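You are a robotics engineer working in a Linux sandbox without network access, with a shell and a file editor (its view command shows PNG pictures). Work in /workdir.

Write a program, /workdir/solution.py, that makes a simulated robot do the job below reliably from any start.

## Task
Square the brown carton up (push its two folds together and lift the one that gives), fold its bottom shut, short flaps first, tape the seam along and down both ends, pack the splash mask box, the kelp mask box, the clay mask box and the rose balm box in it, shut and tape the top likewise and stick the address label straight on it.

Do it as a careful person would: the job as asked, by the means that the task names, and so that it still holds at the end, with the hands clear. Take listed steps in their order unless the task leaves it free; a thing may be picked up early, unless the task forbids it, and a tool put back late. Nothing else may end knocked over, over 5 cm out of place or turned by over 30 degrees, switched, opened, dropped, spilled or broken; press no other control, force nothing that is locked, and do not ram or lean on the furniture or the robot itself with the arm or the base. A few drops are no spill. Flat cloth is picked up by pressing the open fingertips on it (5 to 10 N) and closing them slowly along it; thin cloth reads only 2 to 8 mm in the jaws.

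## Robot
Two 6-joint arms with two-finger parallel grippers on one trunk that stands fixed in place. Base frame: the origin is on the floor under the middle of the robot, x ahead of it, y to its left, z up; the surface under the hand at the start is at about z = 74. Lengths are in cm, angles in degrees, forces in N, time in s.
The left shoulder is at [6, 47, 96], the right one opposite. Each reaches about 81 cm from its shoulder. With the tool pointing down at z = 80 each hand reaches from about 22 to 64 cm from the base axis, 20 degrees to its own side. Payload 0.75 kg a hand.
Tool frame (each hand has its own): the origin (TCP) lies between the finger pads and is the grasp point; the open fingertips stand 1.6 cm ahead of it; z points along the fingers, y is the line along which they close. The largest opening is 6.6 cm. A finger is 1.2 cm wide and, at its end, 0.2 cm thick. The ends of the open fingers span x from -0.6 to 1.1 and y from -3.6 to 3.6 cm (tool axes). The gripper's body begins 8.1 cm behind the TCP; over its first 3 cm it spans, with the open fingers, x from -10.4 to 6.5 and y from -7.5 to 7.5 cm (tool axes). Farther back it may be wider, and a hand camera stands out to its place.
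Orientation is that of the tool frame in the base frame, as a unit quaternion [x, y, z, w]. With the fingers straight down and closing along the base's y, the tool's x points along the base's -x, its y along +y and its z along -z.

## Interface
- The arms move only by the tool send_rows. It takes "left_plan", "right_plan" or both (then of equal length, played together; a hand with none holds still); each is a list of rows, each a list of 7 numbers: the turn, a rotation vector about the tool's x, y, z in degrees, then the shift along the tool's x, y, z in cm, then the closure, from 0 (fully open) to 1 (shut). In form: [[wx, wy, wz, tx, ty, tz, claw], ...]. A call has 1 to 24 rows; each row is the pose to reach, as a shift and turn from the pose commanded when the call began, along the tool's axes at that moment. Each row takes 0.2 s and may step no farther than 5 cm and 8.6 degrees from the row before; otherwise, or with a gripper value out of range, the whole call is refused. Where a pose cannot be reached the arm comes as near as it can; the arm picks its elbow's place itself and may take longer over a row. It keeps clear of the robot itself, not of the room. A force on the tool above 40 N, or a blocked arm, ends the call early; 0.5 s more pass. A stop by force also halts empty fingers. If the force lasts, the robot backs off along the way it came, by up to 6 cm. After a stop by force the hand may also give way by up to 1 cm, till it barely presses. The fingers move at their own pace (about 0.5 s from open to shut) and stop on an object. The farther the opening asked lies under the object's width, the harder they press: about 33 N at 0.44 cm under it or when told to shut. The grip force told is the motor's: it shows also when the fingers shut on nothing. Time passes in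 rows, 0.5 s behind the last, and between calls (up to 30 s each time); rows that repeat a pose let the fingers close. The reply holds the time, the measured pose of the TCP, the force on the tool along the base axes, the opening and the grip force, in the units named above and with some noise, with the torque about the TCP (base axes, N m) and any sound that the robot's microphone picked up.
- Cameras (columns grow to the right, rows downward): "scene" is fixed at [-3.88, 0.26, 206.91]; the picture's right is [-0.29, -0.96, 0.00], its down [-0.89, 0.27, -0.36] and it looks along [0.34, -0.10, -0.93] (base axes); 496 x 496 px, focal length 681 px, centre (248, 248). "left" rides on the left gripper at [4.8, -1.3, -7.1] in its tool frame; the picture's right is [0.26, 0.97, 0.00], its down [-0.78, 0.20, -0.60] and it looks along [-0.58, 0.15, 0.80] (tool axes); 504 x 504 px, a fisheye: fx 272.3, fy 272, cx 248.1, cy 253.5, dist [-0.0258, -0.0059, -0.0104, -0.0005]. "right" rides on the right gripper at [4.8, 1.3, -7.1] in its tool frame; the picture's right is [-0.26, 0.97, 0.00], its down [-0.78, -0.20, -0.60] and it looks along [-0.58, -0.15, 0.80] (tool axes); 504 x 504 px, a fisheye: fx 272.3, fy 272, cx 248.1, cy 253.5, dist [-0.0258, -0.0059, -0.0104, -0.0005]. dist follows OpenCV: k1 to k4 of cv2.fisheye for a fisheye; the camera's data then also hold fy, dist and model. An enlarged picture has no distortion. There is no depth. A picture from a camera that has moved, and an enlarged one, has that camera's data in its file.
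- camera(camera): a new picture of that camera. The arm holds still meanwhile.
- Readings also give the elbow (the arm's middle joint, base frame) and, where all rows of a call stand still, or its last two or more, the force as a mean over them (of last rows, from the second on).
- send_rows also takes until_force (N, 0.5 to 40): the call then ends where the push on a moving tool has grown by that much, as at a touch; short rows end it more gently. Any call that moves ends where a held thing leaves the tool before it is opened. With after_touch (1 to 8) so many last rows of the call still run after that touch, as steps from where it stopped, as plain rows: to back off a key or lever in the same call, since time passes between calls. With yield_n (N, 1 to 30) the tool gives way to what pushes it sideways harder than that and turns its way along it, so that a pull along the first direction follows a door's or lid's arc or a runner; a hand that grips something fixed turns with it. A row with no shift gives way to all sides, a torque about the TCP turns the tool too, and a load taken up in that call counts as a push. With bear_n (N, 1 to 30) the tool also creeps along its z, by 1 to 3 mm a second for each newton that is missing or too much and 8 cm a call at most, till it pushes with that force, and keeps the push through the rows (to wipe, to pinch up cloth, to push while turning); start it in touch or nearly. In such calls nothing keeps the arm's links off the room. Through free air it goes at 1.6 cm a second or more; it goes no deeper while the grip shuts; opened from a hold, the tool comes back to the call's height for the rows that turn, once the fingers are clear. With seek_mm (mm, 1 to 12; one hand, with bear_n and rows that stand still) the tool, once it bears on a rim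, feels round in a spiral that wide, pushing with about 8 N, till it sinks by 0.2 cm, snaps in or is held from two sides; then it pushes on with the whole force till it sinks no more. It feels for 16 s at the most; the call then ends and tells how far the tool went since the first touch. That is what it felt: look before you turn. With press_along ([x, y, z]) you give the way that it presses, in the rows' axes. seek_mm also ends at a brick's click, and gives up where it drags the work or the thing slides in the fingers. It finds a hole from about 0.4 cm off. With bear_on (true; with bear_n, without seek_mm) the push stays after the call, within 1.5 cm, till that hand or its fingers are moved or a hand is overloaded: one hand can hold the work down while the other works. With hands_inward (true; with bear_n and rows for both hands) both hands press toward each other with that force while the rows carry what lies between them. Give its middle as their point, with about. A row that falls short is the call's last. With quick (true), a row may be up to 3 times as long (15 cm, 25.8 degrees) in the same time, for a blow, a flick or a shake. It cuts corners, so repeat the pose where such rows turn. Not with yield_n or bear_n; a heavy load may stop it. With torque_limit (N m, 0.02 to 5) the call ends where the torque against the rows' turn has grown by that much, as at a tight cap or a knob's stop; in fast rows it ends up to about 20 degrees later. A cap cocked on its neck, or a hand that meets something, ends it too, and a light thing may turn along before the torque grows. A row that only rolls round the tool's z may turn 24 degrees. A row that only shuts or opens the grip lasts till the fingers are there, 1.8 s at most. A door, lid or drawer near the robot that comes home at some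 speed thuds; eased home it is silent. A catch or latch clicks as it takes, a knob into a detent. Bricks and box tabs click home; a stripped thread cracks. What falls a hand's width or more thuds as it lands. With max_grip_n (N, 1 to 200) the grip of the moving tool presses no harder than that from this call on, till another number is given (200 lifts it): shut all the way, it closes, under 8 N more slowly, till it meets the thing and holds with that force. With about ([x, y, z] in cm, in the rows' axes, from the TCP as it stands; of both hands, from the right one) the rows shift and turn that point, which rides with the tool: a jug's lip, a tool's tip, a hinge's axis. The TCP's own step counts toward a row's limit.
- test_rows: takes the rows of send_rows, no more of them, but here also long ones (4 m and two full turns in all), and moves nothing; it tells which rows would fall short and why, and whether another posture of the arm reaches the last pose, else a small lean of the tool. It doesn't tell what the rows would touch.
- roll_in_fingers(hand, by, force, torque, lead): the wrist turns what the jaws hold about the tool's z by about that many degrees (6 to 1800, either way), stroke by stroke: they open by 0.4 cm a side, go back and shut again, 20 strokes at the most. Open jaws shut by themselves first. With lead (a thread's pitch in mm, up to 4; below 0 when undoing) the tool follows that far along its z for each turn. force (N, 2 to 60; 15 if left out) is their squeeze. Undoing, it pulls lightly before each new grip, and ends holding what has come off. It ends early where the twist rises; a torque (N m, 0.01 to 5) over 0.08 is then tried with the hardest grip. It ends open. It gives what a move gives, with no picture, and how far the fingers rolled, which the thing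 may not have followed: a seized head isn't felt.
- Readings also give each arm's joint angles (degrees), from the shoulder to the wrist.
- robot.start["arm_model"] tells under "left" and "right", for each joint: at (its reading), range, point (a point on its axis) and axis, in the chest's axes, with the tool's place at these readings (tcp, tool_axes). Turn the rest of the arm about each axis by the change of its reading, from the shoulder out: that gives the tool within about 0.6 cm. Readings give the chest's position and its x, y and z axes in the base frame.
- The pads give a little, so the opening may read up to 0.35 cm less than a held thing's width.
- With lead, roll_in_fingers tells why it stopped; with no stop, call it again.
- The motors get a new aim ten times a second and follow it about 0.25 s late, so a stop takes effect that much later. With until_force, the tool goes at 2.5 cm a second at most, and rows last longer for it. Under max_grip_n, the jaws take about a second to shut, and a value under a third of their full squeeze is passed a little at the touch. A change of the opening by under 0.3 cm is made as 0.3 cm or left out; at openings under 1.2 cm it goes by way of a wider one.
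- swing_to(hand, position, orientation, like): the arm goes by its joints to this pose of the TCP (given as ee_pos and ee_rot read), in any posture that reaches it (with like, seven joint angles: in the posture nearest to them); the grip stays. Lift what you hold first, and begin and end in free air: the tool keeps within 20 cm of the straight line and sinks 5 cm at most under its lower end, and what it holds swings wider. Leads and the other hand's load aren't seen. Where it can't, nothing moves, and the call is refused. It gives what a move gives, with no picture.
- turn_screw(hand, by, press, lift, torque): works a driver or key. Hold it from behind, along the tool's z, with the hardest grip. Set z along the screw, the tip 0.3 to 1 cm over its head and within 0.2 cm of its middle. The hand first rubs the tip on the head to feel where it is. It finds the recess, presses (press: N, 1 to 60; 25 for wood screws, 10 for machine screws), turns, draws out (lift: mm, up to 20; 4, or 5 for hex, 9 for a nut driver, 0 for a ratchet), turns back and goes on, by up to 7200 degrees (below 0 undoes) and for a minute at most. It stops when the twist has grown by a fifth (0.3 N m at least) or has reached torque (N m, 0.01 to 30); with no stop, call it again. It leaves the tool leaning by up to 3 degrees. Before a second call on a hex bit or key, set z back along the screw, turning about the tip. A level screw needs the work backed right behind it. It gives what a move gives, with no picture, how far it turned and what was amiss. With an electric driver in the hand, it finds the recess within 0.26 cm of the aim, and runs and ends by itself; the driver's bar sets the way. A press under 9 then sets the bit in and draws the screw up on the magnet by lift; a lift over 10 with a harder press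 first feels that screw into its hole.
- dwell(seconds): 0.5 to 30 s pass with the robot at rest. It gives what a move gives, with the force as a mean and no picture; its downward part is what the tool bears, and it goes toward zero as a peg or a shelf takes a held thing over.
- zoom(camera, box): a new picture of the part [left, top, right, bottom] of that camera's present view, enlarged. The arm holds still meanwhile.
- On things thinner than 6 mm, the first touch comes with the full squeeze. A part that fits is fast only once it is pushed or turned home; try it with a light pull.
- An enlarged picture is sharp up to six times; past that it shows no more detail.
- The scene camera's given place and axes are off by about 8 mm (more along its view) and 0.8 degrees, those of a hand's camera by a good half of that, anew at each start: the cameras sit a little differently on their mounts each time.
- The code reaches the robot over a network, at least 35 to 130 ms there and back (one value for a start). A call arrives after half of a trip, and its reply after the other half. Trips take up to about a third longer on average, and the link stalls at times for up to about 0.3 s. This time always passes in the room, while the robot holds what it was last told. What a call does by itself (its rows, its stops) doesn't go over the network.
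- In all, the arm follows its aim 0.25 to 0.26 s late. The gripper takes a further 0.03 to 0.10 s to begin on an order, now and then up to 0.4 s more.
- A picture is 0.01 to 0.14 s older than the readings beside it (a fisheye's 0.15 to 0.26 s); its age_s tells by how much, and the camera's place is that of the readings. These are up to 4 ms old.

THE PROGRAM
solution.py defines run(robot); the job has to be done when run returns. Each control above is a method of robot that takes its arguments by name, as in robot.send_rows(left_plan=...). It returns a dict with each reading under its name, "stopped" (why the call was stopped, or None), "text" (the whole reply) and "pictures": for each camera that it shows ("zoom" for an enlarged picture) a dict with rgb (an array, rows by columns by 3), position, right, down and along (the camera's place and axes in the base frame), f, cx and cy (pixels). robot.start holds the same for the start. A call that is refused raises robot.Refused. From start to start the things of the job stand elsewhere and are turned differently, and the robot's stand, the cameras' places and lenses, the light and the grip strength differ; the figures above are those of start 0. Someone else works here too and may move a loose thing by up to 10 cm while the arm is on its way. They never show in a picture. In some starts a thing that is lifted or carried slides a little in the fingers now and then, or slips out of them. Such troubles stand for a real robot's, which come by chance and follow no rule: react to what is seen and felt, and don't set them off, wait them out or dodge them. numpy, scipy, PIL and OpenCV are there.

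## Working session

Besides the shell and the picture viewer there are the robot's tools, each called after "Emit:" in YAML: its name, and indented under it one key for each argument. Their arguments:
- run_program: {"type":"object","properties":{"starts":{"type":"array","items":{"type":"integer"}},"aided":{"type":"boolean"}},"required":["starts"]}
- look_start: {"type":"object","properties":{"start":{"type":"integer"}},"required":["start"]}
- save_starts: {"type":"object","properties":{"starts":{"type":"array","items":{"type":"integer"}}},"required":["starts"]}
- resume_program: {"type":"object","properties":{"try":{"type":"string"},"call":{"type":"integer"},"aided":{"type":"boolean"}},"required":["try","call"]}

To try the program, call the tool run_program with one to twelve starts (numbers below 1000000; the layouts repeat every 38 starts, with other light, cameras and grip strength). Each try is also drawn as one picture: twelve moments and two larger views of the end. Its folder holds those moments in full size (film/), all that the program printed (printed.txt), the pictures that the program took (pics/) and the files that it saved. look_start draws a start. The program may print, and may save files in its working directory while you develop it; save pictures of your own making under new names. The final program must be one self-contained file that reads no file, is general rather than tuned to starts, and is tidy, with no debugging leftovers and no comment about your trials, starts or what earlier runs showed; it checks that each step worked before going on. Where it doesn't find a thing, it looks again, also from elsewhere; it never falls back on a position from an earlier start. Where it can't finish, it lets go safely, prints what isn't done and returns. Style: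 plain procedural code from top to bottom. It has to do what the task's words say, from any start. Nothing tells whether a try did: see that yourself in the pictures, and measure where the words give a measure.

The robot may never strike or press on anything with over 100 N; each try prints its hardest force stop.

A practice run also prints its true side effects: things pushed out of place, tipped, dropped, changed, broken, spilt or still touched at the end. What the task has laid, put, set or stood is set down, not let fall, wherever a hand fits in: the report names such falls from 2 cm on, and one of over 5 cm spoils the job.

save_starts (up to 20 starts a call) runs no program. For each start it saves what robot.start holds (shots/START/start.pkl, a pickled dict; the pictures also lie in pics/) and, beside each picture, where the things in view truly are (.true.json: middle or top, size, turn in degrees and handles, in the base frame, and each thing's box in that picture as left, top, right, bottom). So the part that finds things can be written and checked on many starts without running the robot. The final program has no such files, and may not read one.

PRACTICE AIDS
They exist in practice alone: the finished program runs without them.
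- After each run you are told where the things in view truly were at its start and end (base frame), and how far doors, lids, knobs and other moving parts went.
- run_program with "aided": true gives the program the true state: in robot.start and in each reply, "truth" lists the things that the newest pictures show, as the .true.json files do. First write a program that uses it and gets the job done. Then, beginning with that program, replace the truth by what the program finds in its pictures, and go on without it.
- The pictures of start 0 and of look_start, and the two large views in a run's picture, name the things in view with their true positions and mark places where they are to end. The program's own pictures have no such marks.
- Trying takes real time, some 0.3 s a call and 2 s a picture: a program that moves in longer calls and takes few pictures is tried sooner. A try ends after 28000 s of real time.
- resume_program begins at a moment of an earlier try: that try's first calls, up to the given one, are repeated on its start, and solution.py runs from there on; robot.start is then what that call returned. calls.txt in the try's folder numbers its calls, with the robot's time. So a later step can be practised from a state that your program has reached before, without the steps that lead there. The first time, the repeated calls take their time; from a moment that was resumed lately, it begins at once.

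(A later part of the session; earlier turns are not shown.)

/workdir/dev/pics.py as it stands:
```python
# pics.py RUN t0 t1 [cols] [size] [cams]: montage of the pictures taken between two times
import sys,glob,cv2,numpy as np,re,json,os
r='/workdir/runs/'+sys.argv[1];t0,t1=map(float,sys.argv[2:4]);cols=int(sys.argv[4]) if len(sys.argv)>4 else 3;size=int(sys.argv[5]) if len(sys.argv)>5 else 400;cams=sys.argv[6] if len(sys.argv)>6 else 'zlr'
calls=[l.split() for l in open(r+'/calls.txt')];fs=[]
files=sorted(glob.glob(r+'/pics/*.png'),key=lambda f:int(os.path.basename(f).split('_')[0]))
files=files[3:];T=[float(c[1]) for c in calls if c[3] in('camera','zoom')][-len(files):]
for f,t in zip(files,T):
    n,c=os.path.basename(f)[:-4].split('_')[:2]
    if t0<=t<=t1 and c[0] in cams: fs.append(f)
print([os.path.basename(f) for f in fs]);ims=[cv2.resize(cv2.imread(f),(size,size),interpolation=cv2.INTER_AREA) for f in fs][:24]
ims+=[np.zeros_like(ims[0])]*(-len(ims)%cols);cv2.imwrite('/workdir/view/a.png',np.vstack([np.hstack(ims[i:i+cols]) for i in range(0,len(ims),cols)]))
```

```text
truly, at the end (base frame, cm): brown carton middle [35.3, -15.5, 79.7], turned 147.0 degrees; address label middle [41.4, -5.9, 85.6], turned -123.0 degrees; white clay brush middle [49.5, 51.7, 81.0], turned -90.0 degrees; pink massage stone middle [43.2, 51.8, 78.5], turned -90.0 degrees; kelp oil vial middle [29.7, 54.2, 76.8], turned -90.0 degrees; jade face roller middle [55.1, 51.8, 80.8], turned -90.0 degrees; small pink bowl middle [33.2, 46.7, 75.8], turned -90.0 degrees; red tape gun middle [44.1, -49.8, 76.9], turned 9.0 degrees; drying stand middle [48.7, 51.7, 75.5], turned -90.0 degrees; bamboo tray middle [42.7, 70.2, 75.5], turned -90.0 degrees
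truly, parts that move: brown carton back wall turns from 90 (shut) to 0 (open) degrees: 178 at the start, 45 to 178 on the way, 90.1 at the end; brown carton back bottom flap turns from 90 (shut) to 0 (open) degrees: 0 at the start, -45.7 to 90.8 on the way, 90 at the end; brown carton front bottom flap turns from 90 (shut) to 0 (open) degrees: 0 at the start, -39.4 to 90.8 on the way, 90 at the end; brown carton left wall turns from 90 (shut) to 0 (open) degrees: 2 at the start, 2 to 135 on the way, 89.9 at the end; brown carton back top flap turns from 90 (shut) to 0 (open) degrees: 0 at the start, -74.2 to 90.4 on the way, 90.1 at the end; brown carton left bottom flap turns from 90 (shut) to 0 (open) degrees: 0 at the start, 0 to 150.4 on the way, 89.7 at the end; brown carton front top flap turns from 90 (shut) to 0 (open) degrees: 0 at the start, -71.7 to 90.4 on the way, 89.6 at the end; brown carton left top flap turns from 90 (shut) to 0 (open) degrees: 0 at the start, 0 to 135.3 on the way, 89.8 at the end
The carton is packed, taped and labelled.

start 246: the program ran to its end; ended at 1946 s after 1117 calls; force stops 0; side effects: none; picture: runs/143_start246/film.png
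truly, at the start (base frame, cm): brown carton middle [40.1, -18.0, 74.2], turned -100.0 degrees; splash mask box middle [45.4, -1.0, 76.3], turned -10.0 degrees; brown carton inside top [35.2, -17.2, 81.8], turned -100.0 degrees; kelp mask box middle [59.5, -3.3, 75.8], turned -114.0 degrees; clay mask box middle [46.2, 9.9, 76.3], turned 40.0 degrees; rose balm box middle [30.5, 14.3, 75.6], turned -66.0 degrees; address label middle [57.6, 13.0, 81.5], turned -79.0 degrees; brown carton left wall middle [40.7, -14.6, 74.8], turned to 2.0 degrees (shut 90.0, open 0.0); brown carton left top flap middle [49.6, -16.1, 74.8], turned to 0.0 degrees (shut 90.0, open 0.0); brown carton front top flap middle [49.3, -19.7, 74.2], turned to 0.0 degrees (shut 90.0, open 0.0); brown carton back wall middle [37.5, -32.8, 75.1], turned to 178.0 degrees (shut 90.0, open 0.0); brown carton left bottom flap middle [31.9, -13.0, 74.8], turned to 0.0 degrees (shut 90.0, open 0.0); brown carton front bottom flap middle [30.9, -16.4, 74.2], turned to 0.0 degrees (shut 90.0, open 0.0); brown carton back top flap middle [46.7, -34.4, 75.1], turned to 0.0 degrees (shut 90.0, open 0.0); brown carton back bottom flap middle [28.2, -31.1, 75.1], turned to 0.0 degrees (shut 90.0, open 0.0); label feeder middle [60.1, 13.5, 77.7], turned -79.0 degrees
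truly, at the end (base frame, cm): brown carton middle [34.7, -22.7, 79.7], turned 150.0 degrees; brown carton inside top [38.5, -16.1, 74.8], turned 150.0 degrees; address label middle [40.0, -13.4, 85.6], turned -120.0 degrees; red tape gun middle [50.1, -62.9, 76.9], turned 5.0 degrees; small pink bowl middle [33.2, 36.7, 75.8], turned -90.0 degrees; brown carton front top flap middle [36.6, -19.4, 85.3], turned to 89.7 degrees (shut 90.0, open 0.0)
truly, parts that move: brown carton left wall turns from 90 (shut) to 0 (open) degrees: 2 at the start, 2 to 135 on the way, 90 at the end; brown carton left top flap turns from 90 (shut) to 0 (open) degrees: 0 at the start, 0 to 135.3 on the way, 90 at the end; brown carton front top flap turns from 90 (shut) to 0 (open) degrees: 0 at the start, -72.5 to 90.6 on the way, 89.7 at the end; brown carton back wall turns from 90 (shut) to 0 (open) degrees: 178 at the start, 45 to 178 on the way, 90 at the end; brown carton left bottom flap turns from 90 (shut) to 0 (open) degrees: 0 at the start, 0 to 150.8 on the way, 89.7 at the end; brown carton front bottom flap turns from 90 (shut) to 0 (open) degrees: 0 at the start, -38.1 to 90.9 on the way, 90 at the end; brown carton back top flap turns from 90 (shut) to 0 (open) degrees: 0 at the start, -73.7 to 90.6 on the way, 90.3 at the end; brown carton back bottom flap turns from 90 (shut) to 0 (open) degrees: 0 at the start, -44.3 to 90.9 on the way, 90 at the end
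The carton is packed, taped and labelled.

start 247: the program ran to its end; ended at 1292 s after 761 calls; force stops 0; side effects: none; picture: runs/143_start247/film.png
truly, at the start (base frame, cm): brown carton middle [34.6, -9.3, 74.2], turned -66.0 degrees; splash mask box middle [33.9, 9.0, 76.3], turned 12.0 degrees; brown carton inside top [30.0, -11.3, 81.8], turned -66.0 degrees; kelp mask box middle [63.2, 16.5, 75.8], turned -105.0 degrees; clay mask box middle [31.2, 17.9, 76.3], turned 22.0 degrees; rose balm box middle [34.2, 29.3, 75.6], turned -23.0 degrees; address label middle [48.0, 25.5, 81.5], turned -96.0 degrees; label feeder middle [50.6, 25.2, 77.7], turned -96.0 degrees; brown carton left wall middle [33.1, -6.1, 74.8], turned to 2.0 degrees (shut 90.0, open 0.0); brown carton left bottom flap middle [24.9, -9.8, 74.8], turned to 0.0 degrees (shut 90.0, open 0.0); brown carton front bottom flap middle [26.0, -13.1, 74.2], turned to 0.0 degrees (shut 90.0, open 0.0); brown carton left top flap middle [41.3, -2.4, 74.8], turned to 0.0 degrees (shut 90.0, open 0.0); brown carton front top flap middle [43.1, -5.5, 74.2], turned to 0.0 degrees (shut 90.0, open 0.0); brown carton back wall middle [40.7, -23.0, 75.1], turned to 178.0 degrees (shut 90.0, open 0.0); brown carton back bottom flap middle [32.1, -26.8, 75.1], turned to 0.0 degrees (shut 90.0, open 0.0); brown carton back top flap middle [49.2, -19.1, 75.1], turned to 0.0 degrees (shut 90.0, open 0.0)
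truly, at the end (base frame, cm): brown carton middle [35.2, -16.3, 87.1], turned -32.0 degrees; splash mask box middle [25.8, -44.4, 76.3], turned 89.0 degrees; brown carton inside top [39.3, -9.8, 92.1], turned -32.0 degrees; kelp mask box middle [61.0, 12.7, 75.8], turned -107.0 degrees; clay mask box middle [25.8, 21.3, 76.3], turned 59.0 degrees; rose balm box middle [34.2, 29.3, 75.6], turned -23.0 degrees; address label middle [48.0, 25.5, 81.5], turned -96.0 degrees; white clay brush middle [49.5, 51.7, 81.0], turned -90.0 degrees; pink massage stone middle [43.2, 51.8, 78.5], turned -90.0 degrees; kelp oil vial middle [29.7, 54.2, 76.8], turned -90.0 degrees; jade face roller middle [55.1, 51.8, 80.8], turned -90.0 degrees; small pink bowl middle [33.2, 46.7, 75.8], turned -90.0 degrees; drying stand middle [48.7, 51.7, 75.5], turned -90.0 degrees
truly, parts that move: brown carton left wall turns from 90 (shut) to 0 (open) degrees: 2 at the start, 2 to 135 on the way, 89 at the end; brown carton left bottom flap turns from 90 (shut) to 0 (open) degrees: 0 at the start, -1.4 to 148.8 on the way, 89.8 at the end; brown carton front bottom flap turns from 90 (shut) to 0 (open) degrees: 0 at the start, -36.4 to 90.5 on the way, 53.4 at the end; brown carton left top flap turns from 90 (shut) to 0 (open) degrees: 0 at the start, 0 to 0 on the way, 0 at the end; brown carton front top flap turns from 90 (shut) to 0 (open) degrees: 0 at the start, -0.1 to 6.1 on the way, 0.2 at the end; brown carton back wall turns from 90 (shut) to 0 (open) degrees: 178 at the start, 45 to 178 on the way, 91 at the end; brown carton back bottom flap turns from 90 (shut) to 0 (open) degrees: 0 at the start, -46.9 to 90.5 on the way, 53.4 at the end; brown carton back top flap turns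 from 90 (shut) to 0 (open) degrees: 0 at the start, -1.4 to 2.3 on the way, 1.6 at the end
Trouble: the tape gun does not sit in the hand as it should.
Trouble: the gun slipped out of the fingers.
Trouble: the gun slipped out of the fingers.
Trouble: the tape gun cannot be taken up.
Trouble: the tape gun cannot be taken up.
Trouble: the tape gun cannot be taken up.
Not done: tape the bottom, turn the carton over, pack the boxes, fold the top shut, tape the top, stick the label on.

start 248: the program ran to its end; ended at 829 s after 459 calls; force stops 0; side effects: order carton left top is still touched; order carton back bottom is still touched; order carton back top is still touched; order carton does not stay where it was left; picture: runs/143_start248/film.png
truly, at the start (base frame, cm): brown carton middle [54.2, -19.6, 74.2], turned -81.0 degrees; splash mask box middle [34.8, 6.1, 76.3], turned 108.0 degrees; brown carton inside top [49.3, -20.4, 81.8], turned -81.0 degrees; kelp mask box middle [51.7, 7.5, 75.8], turned -4.0 degrees; clay mask box middle [45.9, 19.2, 76.3], turned -11.0 degrees; rose balm box middle [32.6, 21.9, 75.6], turned -93.0 degrees; address label middle [59.3, 20.0, 81.5], turned -81.0 degrees; brown carton left bottom flap middle [44.7, -17.6, 74.8], turned to 0.0 degrees (shut 90.0, open 0.0); brown carton front bottom flap middle [44.9, -21.1, 74.2], turned to 0.0 degrees (shut 90.0, open 0.0); brown carton back bottom flap middle [47.4, -35.9, 75.1], turned to 0.0 degrees (shut 90.0, open 0.0); bamboo tray middle [47.7, 65.2, 75.5], turned -90.0 degrees; kelp oil vial middle [34.7, 49.2, 76.8], turned -90.0 degrees; brown carton left wall middle [53.6, -16.1, 74.8], turned to 2.0 degrees (shut 90.0, open 0.0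); brown carton back wall middle [56.7, -34.4, 75.1], turned to 178.0 degrees (shut 90.0, open 0.0); pink massage stone middle [48.2, 46.8, 78.5], turned -90.0 degrees; white clay brush middle [54.5, 46.7, 81.0], turned -90.0 degrees
truly, at the end (base frame, cm): brown carton middle [32.0, 41.1, 97.9], turned 7.0 degrees; splash mask box middle [29.4, -24.4, 76.3], turned -89.0 degrees; kelp mask box middle [46.0, 28.1, 75.8], turned 0.0 degrees; clay mask box middle [30.7, -39.4, 76.3], turned -89.0 degrees; rose balm box middle [32.6, 21.9, 75.6], turned -93.0 degrees; address label middle [59.3, 20.0, 81.5], turned -81.0 degrees; brown carton back bottom flap middle [31.3, 58.9, 105.0], turned to -22.1 degrees (shut 90.0, open 0.0); brown carton back wall middle [29.2, 56.2, 96.4], turned to 88.4 degrees (shut 90.0, open 0.0); brown carton right bottom flap middle [43.6, 51.3, 102.7], turned to 0.0 degrees (shut 90.0, open 0.0); brown carton front bottom flap middle [34.6, 41.2, 106.8], turned to -18.6 degrees (shut 90.0, open 0.0); brown carton right wall middle [41.3, 50.0, 94.1], turned to 91.6 degrees (shut 90.0, open 0.0); brown carton back top flap middle [26.8, 54.9, 87.5], turned to -0.6 degrees (shut 90.0, open 0.0); brown carton left top flap middle [18.1, 46.1, 91.5], turned to 6.7 degrees (shut 90.0, open 0.0); brown carton right top flap middle [39.0, 48.7, 85.5], turned to -0.0 degrees (shut 90.0, open 0.0); brown carton front top flap middle [29.6, 39.9, 88.9], turned to 1.4 degrees (shut 90.0, open 0.0); kelp oil vial middle [34.7, 49.2, 76.8], turned -90.0 degrees
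truly, parts that move: brown carton left bottom flap turns from 90 (shut) to 0 (open) degrees: 0 at the start, 0 to 0 on the way, 0 at the end; brown carton front bottom flap turns from 90 (shut) to 0 (open) degrees: 0 at the start, -38.9 to 0.1 on the way, -18.6 at the end; brown carton back bottom flap turns from 90 (shut) to 0 (open) degrees: 0 at the start, -40.4 to 0.1 on the way, -22.1 at the end; brown carton left wall turns from 90 (shut) to 0 (open) degrees: 2 at the start, 2 to 135 on the way, 91.6 at the end; brown carton back wall turns from 90 (shut) to 0 (open) degrees: 178 at the start, 45 to 178 on the way, 88.4 at the end; brown carton left top flap turns from 90 (shut) to 0 (open) degrees: 0 at the start, 0 to 7.1 on the way, 6.7 at the end; brown carton front top flap turns from 90 (shut) to 0 (open) degrees: 0 at the start, 0 to 1.4 on the way, 1.4 at the end; brown carton back top flap turns from 90 (shut) to 0 (open) degrees: 0 at the start, -0.6 to 0.5 on the way, -0.6 at the end
Trouble: the carton does not look as it should.
Trouble: the carton does not look as it should.
Trouble: the carton does not look as it should.
Trouble: the carton does not look as it should.
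Not done: fold its bottom shut, tape the bottom, turn the carton over, pack the boxes, fold the top shut, tape the top, stick the label on.

start 249: the program ran to its end; ended at 2119 s after 1306 calls; force stops 0; side effects: none; picture: runs/143_start249/film.png
truly, at the start (base frame, cm): splash mask box middle [51.5, -0.8, 76.3], turned 157.0 degrees; brown carton inside top [46.2, -18.3, 81.8], turned -90.0 degrees; kelp mask box middle [53.0, 17.3, 75.8], turned 62.0 degrees; clay mask box middle [40.4, 19.2, 76.3], turned 176.0 degrees; rose balm box middle [37.8, 8.5, 75.6], turned 62.0 degrees; address label middle [62.7, 12.8, 81.5], turned -90.0 degrees; brown carton back bottom flap middle [41.8, -33.2, 75.1], turned to 0.0 degrees (shut 90.0, open 0.0); brown carton back wall middle [51.2, -33.2, 75.1], turned to 178.0 degrees (shut 90.0, open 0.0); brown carton front bottom flap middle [41.8, -18.3, 74.2], turned to 0.0 degrees (shut 90.0, open 0.0); brown carton left bottom flap middle [42.2, -14.7, 74.8], turned to 0.0 degrees (shut 90.0, open 0.0); brown carton left wall middle [51.2, -14.7, 74.8], turned to 2.0 degrees (shut 90.0, open 0.0); brown carton back top flap middle [60.6, -33.2, 75.1], turned to 0.0 degrees (shut 90.0, open 0.0); brown carton front top flap middle [60.6, -18.3, 74.2], turned to 0.0 degrees (shut 90.0, open 0.0); brown carton left top flap middle [60.2, -14.7, 74.8], turned to 0.0 degrees (shut 90.0, open 0.0); small pink bowl middle [43.2, 36.7, 75.8], turned -90.0 degrees; label feeder middle [65.3, 12.7, 77.7], turned -90.0 degrees
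truly, at the end (base frame, cm): brown carton middle [38.7, -22.8, 79.7], turned 151.0 degrees; brown carton inside top [42.4, -16.2, 74.8], turned 151.0 degrees; address label middle [43.8, -13.1, 85.5], turned -120.0 degrees; kelp oil vial middle [39.7, 44.2, 76.8], turned -90.0 degrees; pink massage stone middle [53.2, 41.8, 78.5], turned -90.0 degrees; white clay brush middle [59.5, 41.7, 81.0], turned -90.0 degrees; small pink bowl middle [43.2, 36.7, 75.8], turned -90.0 degrees; red tape gun middle [53.9, -59.3, 76.9], turned 10.0 degrees; jade face roller middle [65.1, 41.8, 80.8], turned -90.0 degrees; drying stand middle [58.7, 41.7, 75.5], turned -90.0 degrees; brown carton front top flap middle [40.5, -19.5, 85.3], turned to 90.1 degrees (shut 90.0, open 0.0)
truly, parts that move: brown carton back bottom flap turns from 90 (shut) to 0 (open) degrees: 0 at the start, -46.9 to 90.5 on the way, 90 at the end; brown carton back wall turns from 90 (shut) to 0 (open) degrees: 178 at the start, 45 to 178 on the way, 90.2 at the end; brown carton front bottom flap turns from 90 (shut) to 0 (open) degrees: 0 at the start, -34.5 to 90.5 on the way, 90 at the end; brown carton left bottom flap turns from 90 (shut) to 0 (open) degrees: 0 at the start, -1.4 to 147.3 on the way, 89.7 at the end; brown carton left wall turns from 90 (shut) to 0 (open) degrees: 2 at the start, 2 to 135 on the way, 89.8 at the end; brown carton back top flap turns from 90 (shut) to 0 (open) degrees: 0 at the start, -72.6 to 90.3 on the way, 90.3 at the end; brown carton front top flap turns from 90 (shut) to 0 (open) degrees: 0 at the start, -71.5 to 90.3 on the way, 90.1 at the end; brown carton left top flap turns from 90 (shut) to 0 (open) degrees: 0 at the start, 0 to 135.3 on the way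, 90 at the end
Trouble: the tape gun caught on something.
The carton is packed, taped and labelled.

start 250: the program ran to its end; ended at 2071 s after 1292 calls; force stops 0; side effects: none; picture: runs/143_start250/film.png
truly, at the start (base frame, cm): splash mask box middle [40.7, -0.2, 76.3], turned 0.0 degrees; brown carton inside top [50.7, -18.6, 81.8], turned -96.0 degrees; kelp mask box middle [57.7, -0.2, 75.8], turned 0.0 degrees; clay mask box middle [44.3, 8.6, 76.3], turned -63.0 degrees; rose balm box middle [34.2, 19.0, 75.6], turned -24.0 degrees; address label middle [57.7, 12.8, 81.5], turned -90.0 degrees; brown carton back bottom flap middle [44.8, -33.0, 75.1], turned to 0.0 degrees (shut 90.0, open 0.0); brown carton back wall middle [54.1, -34.0, 75.1], turned to 178.0 degrees (shut 90.0, open 0.0); brown carton front bottom flap middle [46.3, -18.1, 74.2], turned to 0.0 degrees (shut 90.0, open 0.0); brown carton left bottom flap middle [47.0, -14.7, 74.8], turned to 0.0 degrees (shut 90.0, open 0.0); label feeder middle [60.3, 12.7, 77.7], turned -90.0 degrees; brown carton left wall middle [55.9, -15.5, 74.8], turned to 2.0 degrees (shut 90.0, open 0.0); brown carton back top flap middle [63.5, -34.9, 75.1], turned to 0.0 degrees (shut 90.0, open 0.0); small pink bowl middle [38.2, 36.7, 75.8], turned -90.0 degrees; brown carton front top flap middle [64.9, -20.0, 74.2], turned to 0.0 degrees (shut 90.0, open 0.0); brown carton left top flap middle [64.9, -16.4, 74.8], turned to 0.0 degrees (shut 90.0, open 0.0)
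truly, at the end (base frame, cm): brown carton middle [34.3, -22.6, 79.7], turned 152.0 degrees; brown carton inside top [38.0, -15.9, 74.8], turned 152.0 degrees; address label middle [39.5, -13.1, 85.5], turned -119.0 degrees; red tape gun middle [49.1, -59.1, 76.9], turned 10.0 degrees; brown carton front top flap middle [36.1, -19.3, 85.3], turned to 90.0 degrees (shut 90.0, open 0.0)
truly, parts that move: brown carton back bottom flap turns from 90 (shut) to 0 (open) degrees: 0 at the start, -47.3 to 90.8 on the way, 90 at the end; brown carton back wall turns from 90 (shut) to 0 (open) degrees: 178 at the start, 45 to 178 on the way, 90.1 at the end; brown carton front bottom flap turns from 90 (shut) to 0 (open) degrees: 0 at the start, -36 to 90.8 on the way, 90 at the end; brown carton left bottom flap turns from 90 (shut) to 0 (open) degrees: 0 at the start, 0 to 150.3 on the way, 89.7 at the end; brown carton left wall turns from 90 (shut) to 0 (open) degrees: 2 at the start, 2 to 135 on the way, 89.9 at the end; brown carton back top flap turns from 90 (shut) to 0 (open) degrees: 0 at the start, -73.3 to 90.5 on the way, 90.3 at the end; brown carton front top flap turns from 90 (shut) to 0 (open) degrees: 0 at the start, -70.3 to 90.5 on the way, 90 at the end; brown carton left top flap turns from 90 (shut) to 0 (open) degrees: 0 at the start, 0 to 135.3 on the way, 90 at the end
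Trouble: the splash mask box slipped out of the fingers.
Trouble: the kelp mask box slipped out of the fingers.
Trouble: the kelp mask box slipped out of the fingers.
The carton is packed, taped and labelled.

start 251: the program ran to its end; ended at 1746 s after 1036 calls; force stops 0; side effects: none; picture: runs/143_start251/film.png
truly, at the start (base frame, cm): brown carton middle [44.6, -10.0, 74.2], turned -74.0 degrees; splash mask box middle [38.5, 11.1, 76.3], turned 171.0 degrees; brown carton inside top [39.9, -11.4, 81.8], turned -74.0 degrees; kelp mask box middle [58.2, 8.7, 75.8], turned -11.0 degrees; clay mask box middle [47.6, 22.2, 76.3], turned -22.0 degrees; rose balm box middle [35.9, 26.1, 75.6], turned 24.0 degrees; address label middle [63.8, 22.4, 81.5], turned -101.0 degrees; brown carton left bottom flap middle [35.0, -9.2, 74.8], turned to 0.0 degrees (shut 90.0, open 0.0); brown carton front bottom flap middle [35.6, -12.6, 74.2], turned to 0.0 degrees (shut 90.0, open 0.0); brown carton left wall middle [43.7, -6.6, 74.8], turned to 2.0 degrees (shut 90.0, open 0.0); brown carton back bottom flap middle [39.9, -27.0, 75.1], turned to 0.0 degrees (shut 90.0, open 0.0); brown carton back wall middle [48.9, -24.4, 75.1], turned to 178.0 degrees (shut 90.0, open 0.0); brown carton left top flap middle [52.3, -4.1, 74.8], turned to 0.0 degrees (shut 90.0, open 0.0); brown carton front top flap middle [53.7, -7.4, 74.2], turned to 0.0 degrees (shut 90.0, open 0.0); brown carton back top flap middle [57.9, -21.8, 75.1], turned to 0.0 degrees (shut 90.0, open 0.0); small pink bowl middle [38.2, 46.7, 75.8], turned -90.0 degrees
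truly, at the end (base frame, cm): brown carton middle [33.8, -16.0, 79.7], turned 146.0 degrees; address label middle [39.4, -7.0, 85.5], turned -125.0 degrees; kelp oil vial middle [34.7, 54.2, 76.8], turned -90.0 degrees; pink massage stone middle [48.2, 51.8, 78.5], turned -90.0 degrees; white clay brush middle [54.5, 51.7, 81.0], turned -90.0 degrees; small pink bowl middle [38.2, 46.7, 75.8], turned -90.0 degrees; jade face roller middle [60.1, 51.8, 80.8], turned -90.0 degrees; drying stand middle [53.7, 51.7, 75.5], turned -90.0 degrees; red tape gun middle [51.2, -46.8, 76.9], turned 21.0 degrees; bamboo tray middle [47.7, 70.2, 75.5], turned -90.0 degrees
truly, parts that move: brown carton left bottom flap turns from 90 (shut) to 0 (open) degrees: 0 at the start, 0 to 149.5 on the way, 89.7 at the end; brown carton front bottom flap turns from 90 (shut) to 0 (open) degrees: 0 at the start, -35.9 to 90.4 on the way, 90 at the end; brown carton left wall turns from 90 (shut) to 0 (open) degrees: 2 at the start, 2 to 135 on the way, 89.8 at the end; brown carton back bottom flap turns from 90 (shut) to 0 (open) degrees: 0 at the start, -46.4 to 90.4 on the way, 90 at the end; brown carton back wall turns from 90 (shut) to 0 (open) degrees: 178 at the start, 45 to 178 on the way, 90.2 at the end; brown carton left top flap turns from 90 (shut) to 0 (open) degrees: 0 at the start, 0 to 135.3 on the way, 90 at the end; brown carton front top flap turns from 90 (shut) to 0 (open) degrees: 0 at the start, -71.7 to 90.4 on the way, 90.1 at the end; brown carton back top flap turns from 90 (shut) to 0 (open) degrees: 0 at the start, -74.1 to 90.4 on the way, 90.3 at the end
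The carton is packed, taped and labelled.

start 252: the program ran to its end; ended at 1614 s after 973 calls; force stops 0; side effects: none; picture: runs/143_start252/film.png
truly, at the start (base frame, cm): brown carton middle [46.2, -3.3, 74.2], turned -90.0 degrees; splash mask box middle [47.6, 17.2, 76.3], turned 78.0 degrees; brown carton inside top [41.2, -3.3, 81.8], turned -90.0 degrees; kelp mask box middle [65.0, 14.0, 75.8], turned 129.0 degrees; clay mask box middle [46.6, 33.3, 76.3], turned -170.0 degrees; rose balm box middle [32.3, 23.3, 75.6], turned 86.0 degrees; address label middle [57.7, 27.8, 81.5], turned -90.0 degrees; brown carton left bottom flap middle [37.2, 0.3, 74.8], turned to 0.0 degrees (shut 90.0, open 0.0); label feeder middle [60.3, 27.7, 77.7], turned -90.0 degrees; brown carton front bottom flap middle [36.8, -3.3, 74.2], turned to 0.0 degrees (shut 90.0, open 0.0); brown carton left wall middle [46.2, 0.3, 74.8], turned to 2.0 degrees (shut 90.0, open 0.0); brown carton back bottom flap middle [36.8, -18.2, 75.1], turned to 0.0 degrees (shut 90.0, open 0.0); small pink bowl middle [38.2, 51.7, 75.8], turned -90.0 degrees; brown carton back wall middle [46.2, -18.2, 75.1], turned to 178.0 degrees (shut 90.0, open 0.0); brown carton left top flap middle [55.2, 0.3, 74.8], turned to 0.0 degrees (shut 90.0, open 0.0); brown carton front top flap middle [55.6, -3.3, 74.2], turned to 0.0 degrees (shut 90.0, open 0.0)
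truly, at the end (base frame, cm): brown carton middle [35.4, -15.6, 79.7], turned 148.0 degrees; brown carton inside top [39.5, -9.1, 74.8], turned 148.0 degrees; address label middle [41.5, -6.2, 85.5], turned -123.0 degrees; kelp oil vial middle [34.7, 59.2, 76.8], turned -90.0 degrees; pink massage stone middle [48.2, 56.8, 78.5], turned -90.0 degrees; small pink bowl middle [38.2, 51.7, 75.8], turned -90.0 degrees; white clay brush middle [54.5, 56.7, 81.0], turned -90.0 degrees; jade face roller middle [60.1, 56.8, 80.8], turned -90.0 degrees; red tape gun middle [49.2, -44.6, 76.9], turned 9.0 degrees; drying stand middle [53.7, 56.7, 75.5], turned -90.0 degrees; bamboo tray middle [47.7, 75.2, 75.5], turned -90.0 degrees
truly, parts that move: brown carton left bottom flap turns from 90 (shut) to 0 (open) degrees: 0 at the start, 0 to 150.3 on the way, 89.7 at the end; brown carton front bottom flap turns from 90 (shut) to 0 (open) degrees: 0 at the start, -36.7 to 90.6 on the way, 90 at the end; brown carton left wall turns from 90 (shut) to 0 (open) degrees: 2 at the start, 2 to 135 on the way, 89.8 at the end; brown carton back bottom flap turns from 90 (shut) to 0 (open) degrees: 0 at the start, -47 to 90.7 on the way, 90 at the end; brown carton back wall turns from 90 (shut) to 0 (open) degrees: 178 at the start, 45 to 178 on the way, 90.2 at the end; brown carton left top flap turns from 90 (shut) to 0 (open) degrees: 0 at the start, 0 to 135.3 on the way, 89.9 at the end; brown carton front top flap turns from 90 (shut) to 0 (open) degrees: 0 at the start, -71.4 to 90.4 on the way, 90.2 at the end; brown carton back top flap turns from 90 (shut) to 0 (open) degrees: 0 at the start, -75.2 to 90.4 on the way, 90.3 at the end
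The carton is packed, taped and labelled.

start 253: the program ran to its end; ended at 1782 s after 1114 calls; force stops 0; side effects: none; picture: runs/143_start253/film.png
truly, at the start (base frame, cm): splash mask box middle [42.1, 2.4, 76.3], turned 2.0 degrees; brown carton inside top [39.9, -14.4, 81.8], turned -83.0 degrees; kelp mask box middle [61.0, 7.6, 75.8], turned 177.0 degrees; clay mask box middle [43.2, 18.0, 76.3], turned -38.0 degrees; rose balm box middle [33.5, 17.2, 75.6], turned 9.0 degrees; address label middle [63.5, 18.6, 81.5], turned -88.0 degrees; bamboo tray middle [47.7, 65.2, 75.5], turned -90.0 degrees; kelp oil vial middle [34.7, 49.2, 76.8], turned -90.0 degrees; brown carton left bottom flap middle [35.4, -11.4, 74.8], turned to 0.0 degrees (shut 90.0, open 0.0); brown carton front bottom flap middle [35.5, -15.0, 74.2], turned to 0.0 degrees (shut 90.0, open 0.0); brown carton back bottom flap middle [37.2, -29.8, 75.1], turned to 0.0 degrees (shut 90.0, open 0.0); pink massage stone middle [48.2, 46.8, 78.5], turned -90.0 degrees; brown carton left wall middle [44.4, -10.4, 74.8], turned to 2.0 degrees (shut 90.0, open 0.0); white clay brush middle [54.5, 46.7, 81.0], turned -90.0 degrees; brown carton back wall middle [46.5, -28.8, 75.1], turned to 178.0 degrees (shut 90.0, open 0.0); small pink bowl middle [38.2, 41.7, 75.8], turned -90.0 degrees
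truly, at the end (base frame, cm): brown carton middle [34.6, -15.9, 79.7], turned 147.0 degrees; brown carton inside top [38.8, -9.5, 74.8], turned 147.0 degrees; address label middle [40.2, -6.1, 85.5], turned -123.0 degrees; kelp oil vial middle [34.7, 49.2, 76.8], turned -90.0 degrees; pink massage stone middle [48.2, 46.8, 78.5], turned -90.0 degrees; white clay brush middle [54.5, 46.7, 81.0], turned -90.0 degrees; small pink bowl middle [38.2, 41.7, 75.8], turned -90.0 degrees; red tape gun middle [52.2, -49.5, 76.9], turned -2.0 degrees; bamboo tray middle [47.7, 65.2, 75.5], turned -90.0 degrees; jade face roller middle [60.1, 46.8, 80.8], turned -90.0 degrees; drying stand middle [53.7, 46.7, 75.5], turned -90.0 degrees
truly, parts that move: brown carton left bottom flap turns from 90 (shut) to 0 (open) degrees: 0 at the start, 0 to 150.2 on the way, 89.7 at the end; brown carton front bottom flap turns from 90 (shut) to 0 (open) degrees: 0 at the start, -38.6 to 90.4 on the way, 90 at the end; brown carton back bottom flap turns from 90 (shut) to 0 (open) degrees: 0 at the start, -42.9 to 90.4 on the way, 90 at the end; brown carton left wall turns from 90 (shut) to 0 (open) degrees: 2 at the start, 2 to 135 on the way, 89.8 at the end; brown carton back wall turns from 90 (shut) to 0 (open) degrees: 178 at the start, 45 to 178 on the way, 90.2 at the end; brown carton left top flap turns from 90 (shut) to 0 (open) degrees: 0 at the start, 0 to 135.3 on the way, 89.9 at the end; brown carton front top flap turns from 90 (shut) to 0 (open) degrees: 0 at the start, -70.7 to 90.3 on the way, 90 at the end; brown carton back top flap turns from 90 (shut) to 0 (open) degrees: 0 at the start, -73.3 to 90.3 on the way, 90.2 at the end
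The carton is packed, taped and labelled.
```

```bash
cd /workdir && cat src/g_flaps.py && tail -75 runs/143_start248/calls.txt | awk '{printf "%s:%s:%s ", $1,$2,substr($4,1,4)}'; ls runs/143_start248/pics/*.png | xargs -n1 basename | sort -n | tail -24 | tr '\n' ' '
```

```text
# ---------------------------------------------------------------- folding flaps

SPIN = vec(0, 0, -9)  # how spreading its long flaps turns the carton
SPREAD = {'on its flaps': (-40, 3), 'upright': (-72, 30)}  # how far and for how many seconds


def flap_pose(frame, hand, k, angle, radius, off, tilt, flare=0, back=0):
    """The fingertips `off` outside flap k, which stands at that angle, and `back` toward the hand's
    end of the carton; the hand leans by `tilt` toward that end and by `flare` toward its side."""
    s, inward = SIDE[hand], heading(90 + 90 * k)
    crease = HINGE[k % 2] * Z - inward * ((BREADTH, LENGTH)[k % 2] + CARD) / 2
    tip = crease + radius * (cos(angle) * Z + sin(angle) * inward) + off * (sin(angle) * Z - cos(angle) * inward)
    axes = turn(-s * flare * X) @ tool(s * sin(tilt) * X - cos(tilt) * Z, X if k == 3 else -X)
    return leaning(hand, frame[0] + frame[1] @ (tip - s * back * X), frame[1] @ axes)


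def spreading_way(frame, hand):
    last = SPREAD[S.stance][0]
    arc = [(a, 6, -0.55 - max(0, 0.7 + a / 35)) for a in np.linspace(0, last, 2 - int(last / 6))]
    return [flap_pose(frame, hand, 1 + SIDE[hand], a, radius, off, 33, max(0, -a - 40) / 2, max(-0.3 + a / 12, -1.8))
            for a, radius, off in [(0, 11, -2.4), (0, 6, -2.4)] + arc]


def short_way(frame, hand):
    arc = [(a, np.interp(a, (40, 110), (5.7, 4.7)), 0.9) for a in np.linspace(0, 148, 17)]
    return [flap_pose(frame, hand, 2 + SIDE[hand], *spot, 10) for spot in [(0, 11, 3), (0, 5.7, 2.5)] + arc]


def long_way(frame, hand):
    first, lean = min(S.upper[1 + SIDE[hand]], 30), (36, 14) if hand == 'left' else (15, 27)
    arc = [(a, np.interp(a, (50, 90), (5.7, 5)), 0.45) for a in np.linspace(first, 98, 17)]
    return [flap_pose(frame, hand, 1 + SIDE[hand], *spot, *lean) for spot in [(first, 11, 3), (first, 5.7, 2)] + arc]


def aside(hand, pose):
    return shifted(pose, 7 * unit((shoulder(hand) - pose[0]) * vec(1, 1, 0)) + Z)


def bend(ways, most, seconds):
    """Bends two opposite flaps at once, holds them so that the creases set, and lets them go."""
    for hand in HANDS:
        grip(hand, 1)
        travel(hand, aside(hand, ways[hand][0]))
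    go({hand: way[:2] for hand, way in ways.items()}, step=2.5)
    done = work({hand: way[2:] + way[-1:] for hand, way in ways.items()}, most, snags=3)
    status('left', 'bent'); status('right'); tell() #dev
    if done:
        dwell(seconds)
    ease(*HANDS)
    move({hand: (way[-3:1:-2] if done else []) + [way[0], aside(hand, way[0])] for hand, way in ways.items()}, step=2.5)


def crease(flaps, way, spot, most, seconds, rest, enough):
    """Bends a pair of flaps till they rest at about that angle, `enough` at the least. Where the
    arms don't reach them, the carton is first slid to the spot."""
    for tries in range(4):
        if all((S.upper[k] - enough) * rest > 0 for k in flaps):
            return
        if tries < 3:
            log('crease', way.__name__, ['%.1f' % leeway(hand, way(carton_frame(), hand)) for hand in HANDS]) #dev
            if min(leeway(hand, way(carton_frame(), hand)) for hand in HANDS) < 0.3:
                slide_carton(spot)
            bend({hand: way(carton_frame(), hand) for hand in HANDS}, most, seconds)
            note_carton(S.spot['carton'], S.stance, S.corner, [rest if k in flaps else S.upper[k] for k in range(4)])
            see_carton(flaps=range(4))
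    raise Failed('the flaps do not stay bent')


def spread_flaps(spot):
    """Bends the long flaps outward, so that a hand fits between them."""
    last, seconds = SPREAD[S.stance]
    crease((0, 2), spreading_way, spot - SPIN, 14, seconds, 0.55 * last, 0.6 * last + 13)


def fold_flaps(spot):
    """Folds the short flaps in, then the long ones over them."""
    if min(S.upper[1], S.upper[3]) < 76 and not S.packed:
        spread_flaps(spot)
    crease((1, 3), short_way, spot, 12, 30, 88, 76)
    crease((0, 2), long_way, spot, 14, 30, 53, 40)
385:603.9:send 386:608.1:send 387:608.8:send 388:611.8:send 389:612.6:send 390:613.6:dwel 391:613.7:zoom 392:613.8:came 393:613.9:came 394:629.5:send 395:630.3:send 396:631.1:send 397:631.9:send 398:632.9:dwel 399:633.0:zoom 400:633.1:came 401:633.2:came 402:664.8:dwel 403:666.4:send 404:667.1:send 405:667.9:send 406:668.7:send 407:670.2:send 408:671.0:send 409:675.2:send 410:678.0:send 411:682.2:send 412:683.0:send 413:686.0:send 414:686.8:send 415:687.8:dwel 416:687.9:zoom 417:688.0:came 418:688.2:came 419:704.5:send 420:705.3:send 421:706.1:send 422:706.8:send 423:707.9:dwel 424:708.0:zoom 425:708.0:came 426:708.2:came 427:739.7:dwel 428:741.3:send 429:742.1:send 430:743.6:send 431:744.4:send 432:745.2:send 433:746.0:send 434:750.2:send 435:753.1:send 436:757.4:send 437:758.2:send 438:761.2:send 439:762.0:send 440:763.0:dwel 441:763.1:zoom 442:763.2:came 443:763.3:came 444:780.8:send 445:781.6:send 446:782.4:send 447:783.1:send 448:784.2:dwel 449:784.3:zoom 450:784.4:came 451:784.5:came 452:816.0:dwel 453:817.6:send 454:819.3:send 455:820.0:send 456:820.8:send 457:821.6:send 458:825.8:send 459:828.6:send 412_zoom.png 413_left.png 414_right.png 420_zoom.png 421_left.png 422_right.png 435_zoom.png 436_left.png 437_right.png 444_zoom.png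 445_left.png 446_right.png 462_zoom.png 463_left.png 464_right.png 471_zoom.png 472_left.png 473_right.png 489_zoom.png 490_left.png 491_right.png 498_zoom.png 499_left.png 500_right.png 
```

View /workdir/runs/143_start247/film.png

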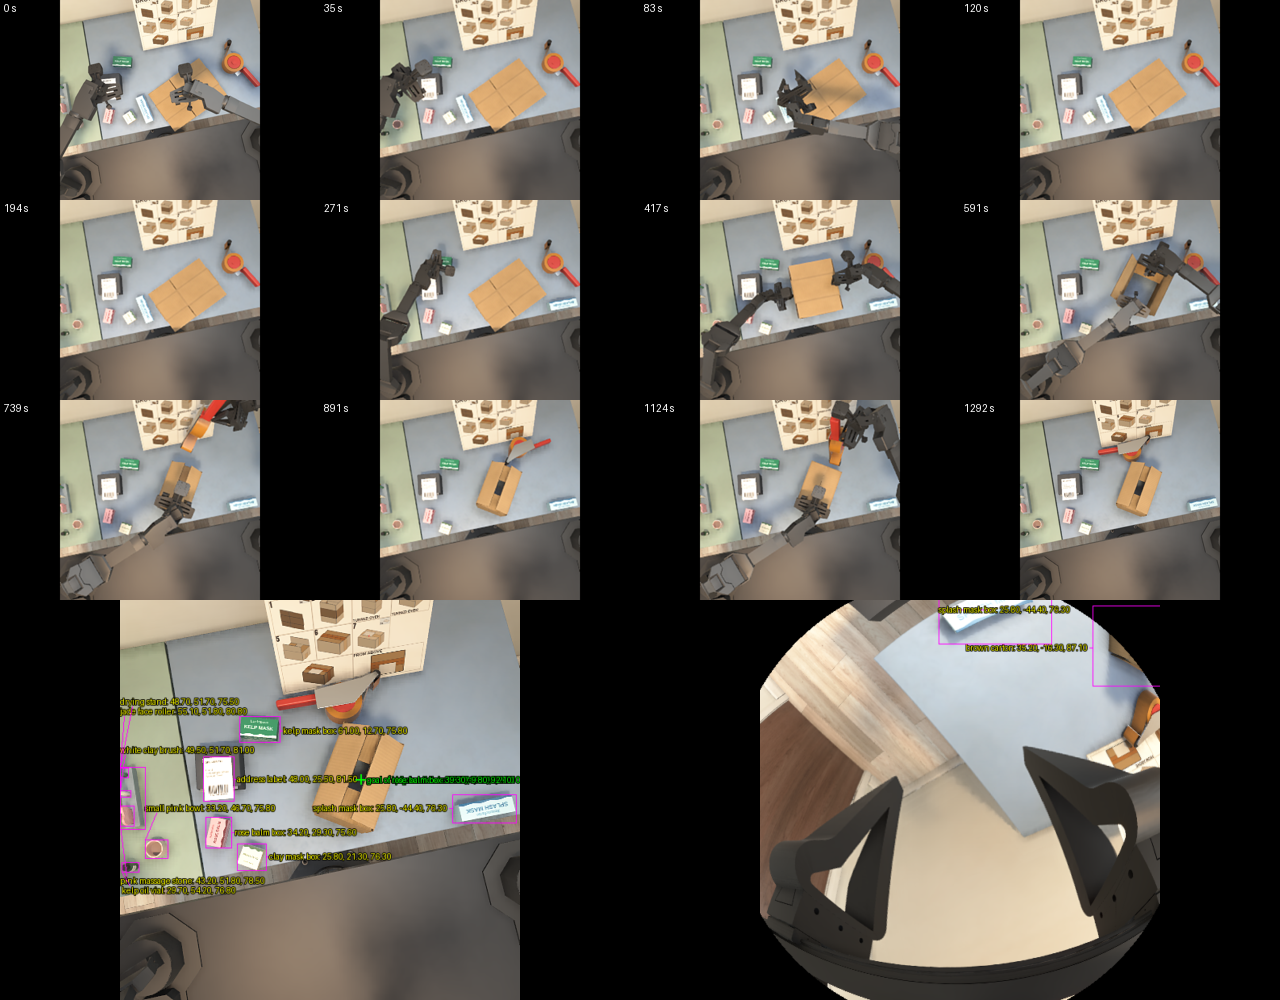

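View /workdir/runs/143_start248/film.png

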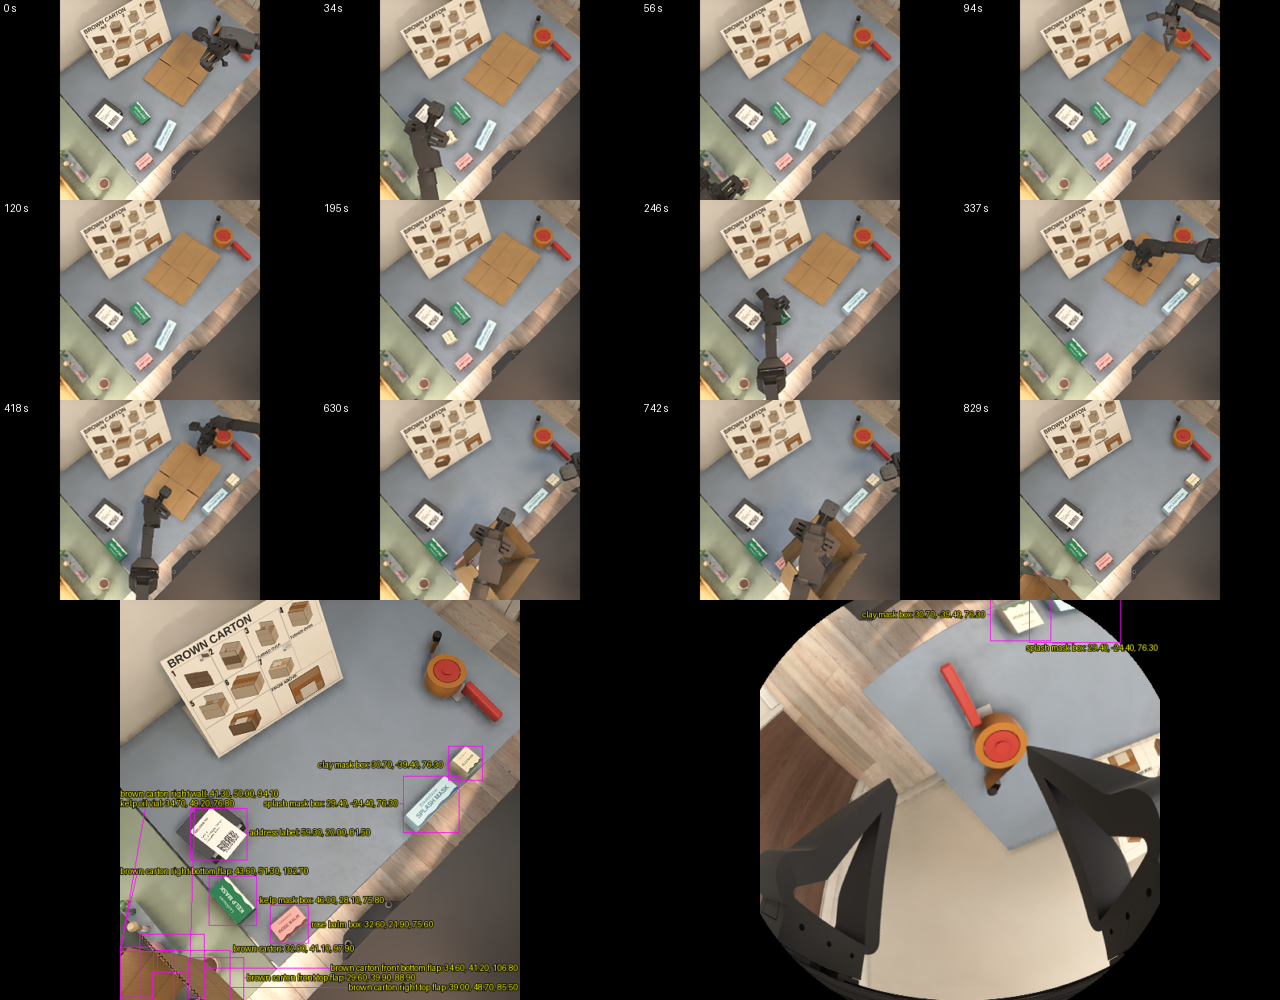

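```bash
cd /workdir && ls runs/143_start248/pics/*.png | xargs -n1 basename | sort -n | tail -33 | head -10| tr '\n' ' '; sed -n 350,386p runs/143_start248/calls.txt | awk '{printf "%s:%s:%s ", $1,$2,substr($4,1,4)}'; python3 dev/pics.py 143_start248 540 640 3 500; ls runs | grep -E "start189"
```

```text
320_zoom.png 321_left.png 322_right.png 355_zoom.png 356_left.png 357_right.png 382_zoom.png 383_left.png 384_right.png 412_zoom.png 350:520.8:send 351:521.7:send 352:522.8:send 353:523.6:send 354:524.4:send 355:525.1:send 356:525.9:send 357:526.7:send 358:527.6:send 359:528.4:send 360:529.2:send 361:532.8:dwel 362:533.7:send 363:536.1:send 364:538.3:send 365:539.5:send 366:542.9:send 367:544.0:send 368:545.1:dwel 369:545.1:zoom 370:545.2:came 371:545.3:came 372:556.9:send 373:557.7:send 374:558.4:send 375:559.2:send 376:560.3:dwel 377:560.4:zoom 378:560.4:came 379:560.5:came 380:592.1:dwel 381:593.8:send 382:594.6:send 383:596.2:send 384:600.5:send 385:603.9:send 386:608.1:send ['412_zoom.png', '413_left.png', '414_right.png', '420_zoom.png', '421_left.png', '422_right.png', '435_zoom.png', '436_left.png', '437_right.png', '444_zoom.png', '445_left.png', '446_right.png']
134_start189
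135_start189
136_start189
137_start189
138_start189
139_start189
140_start189
```

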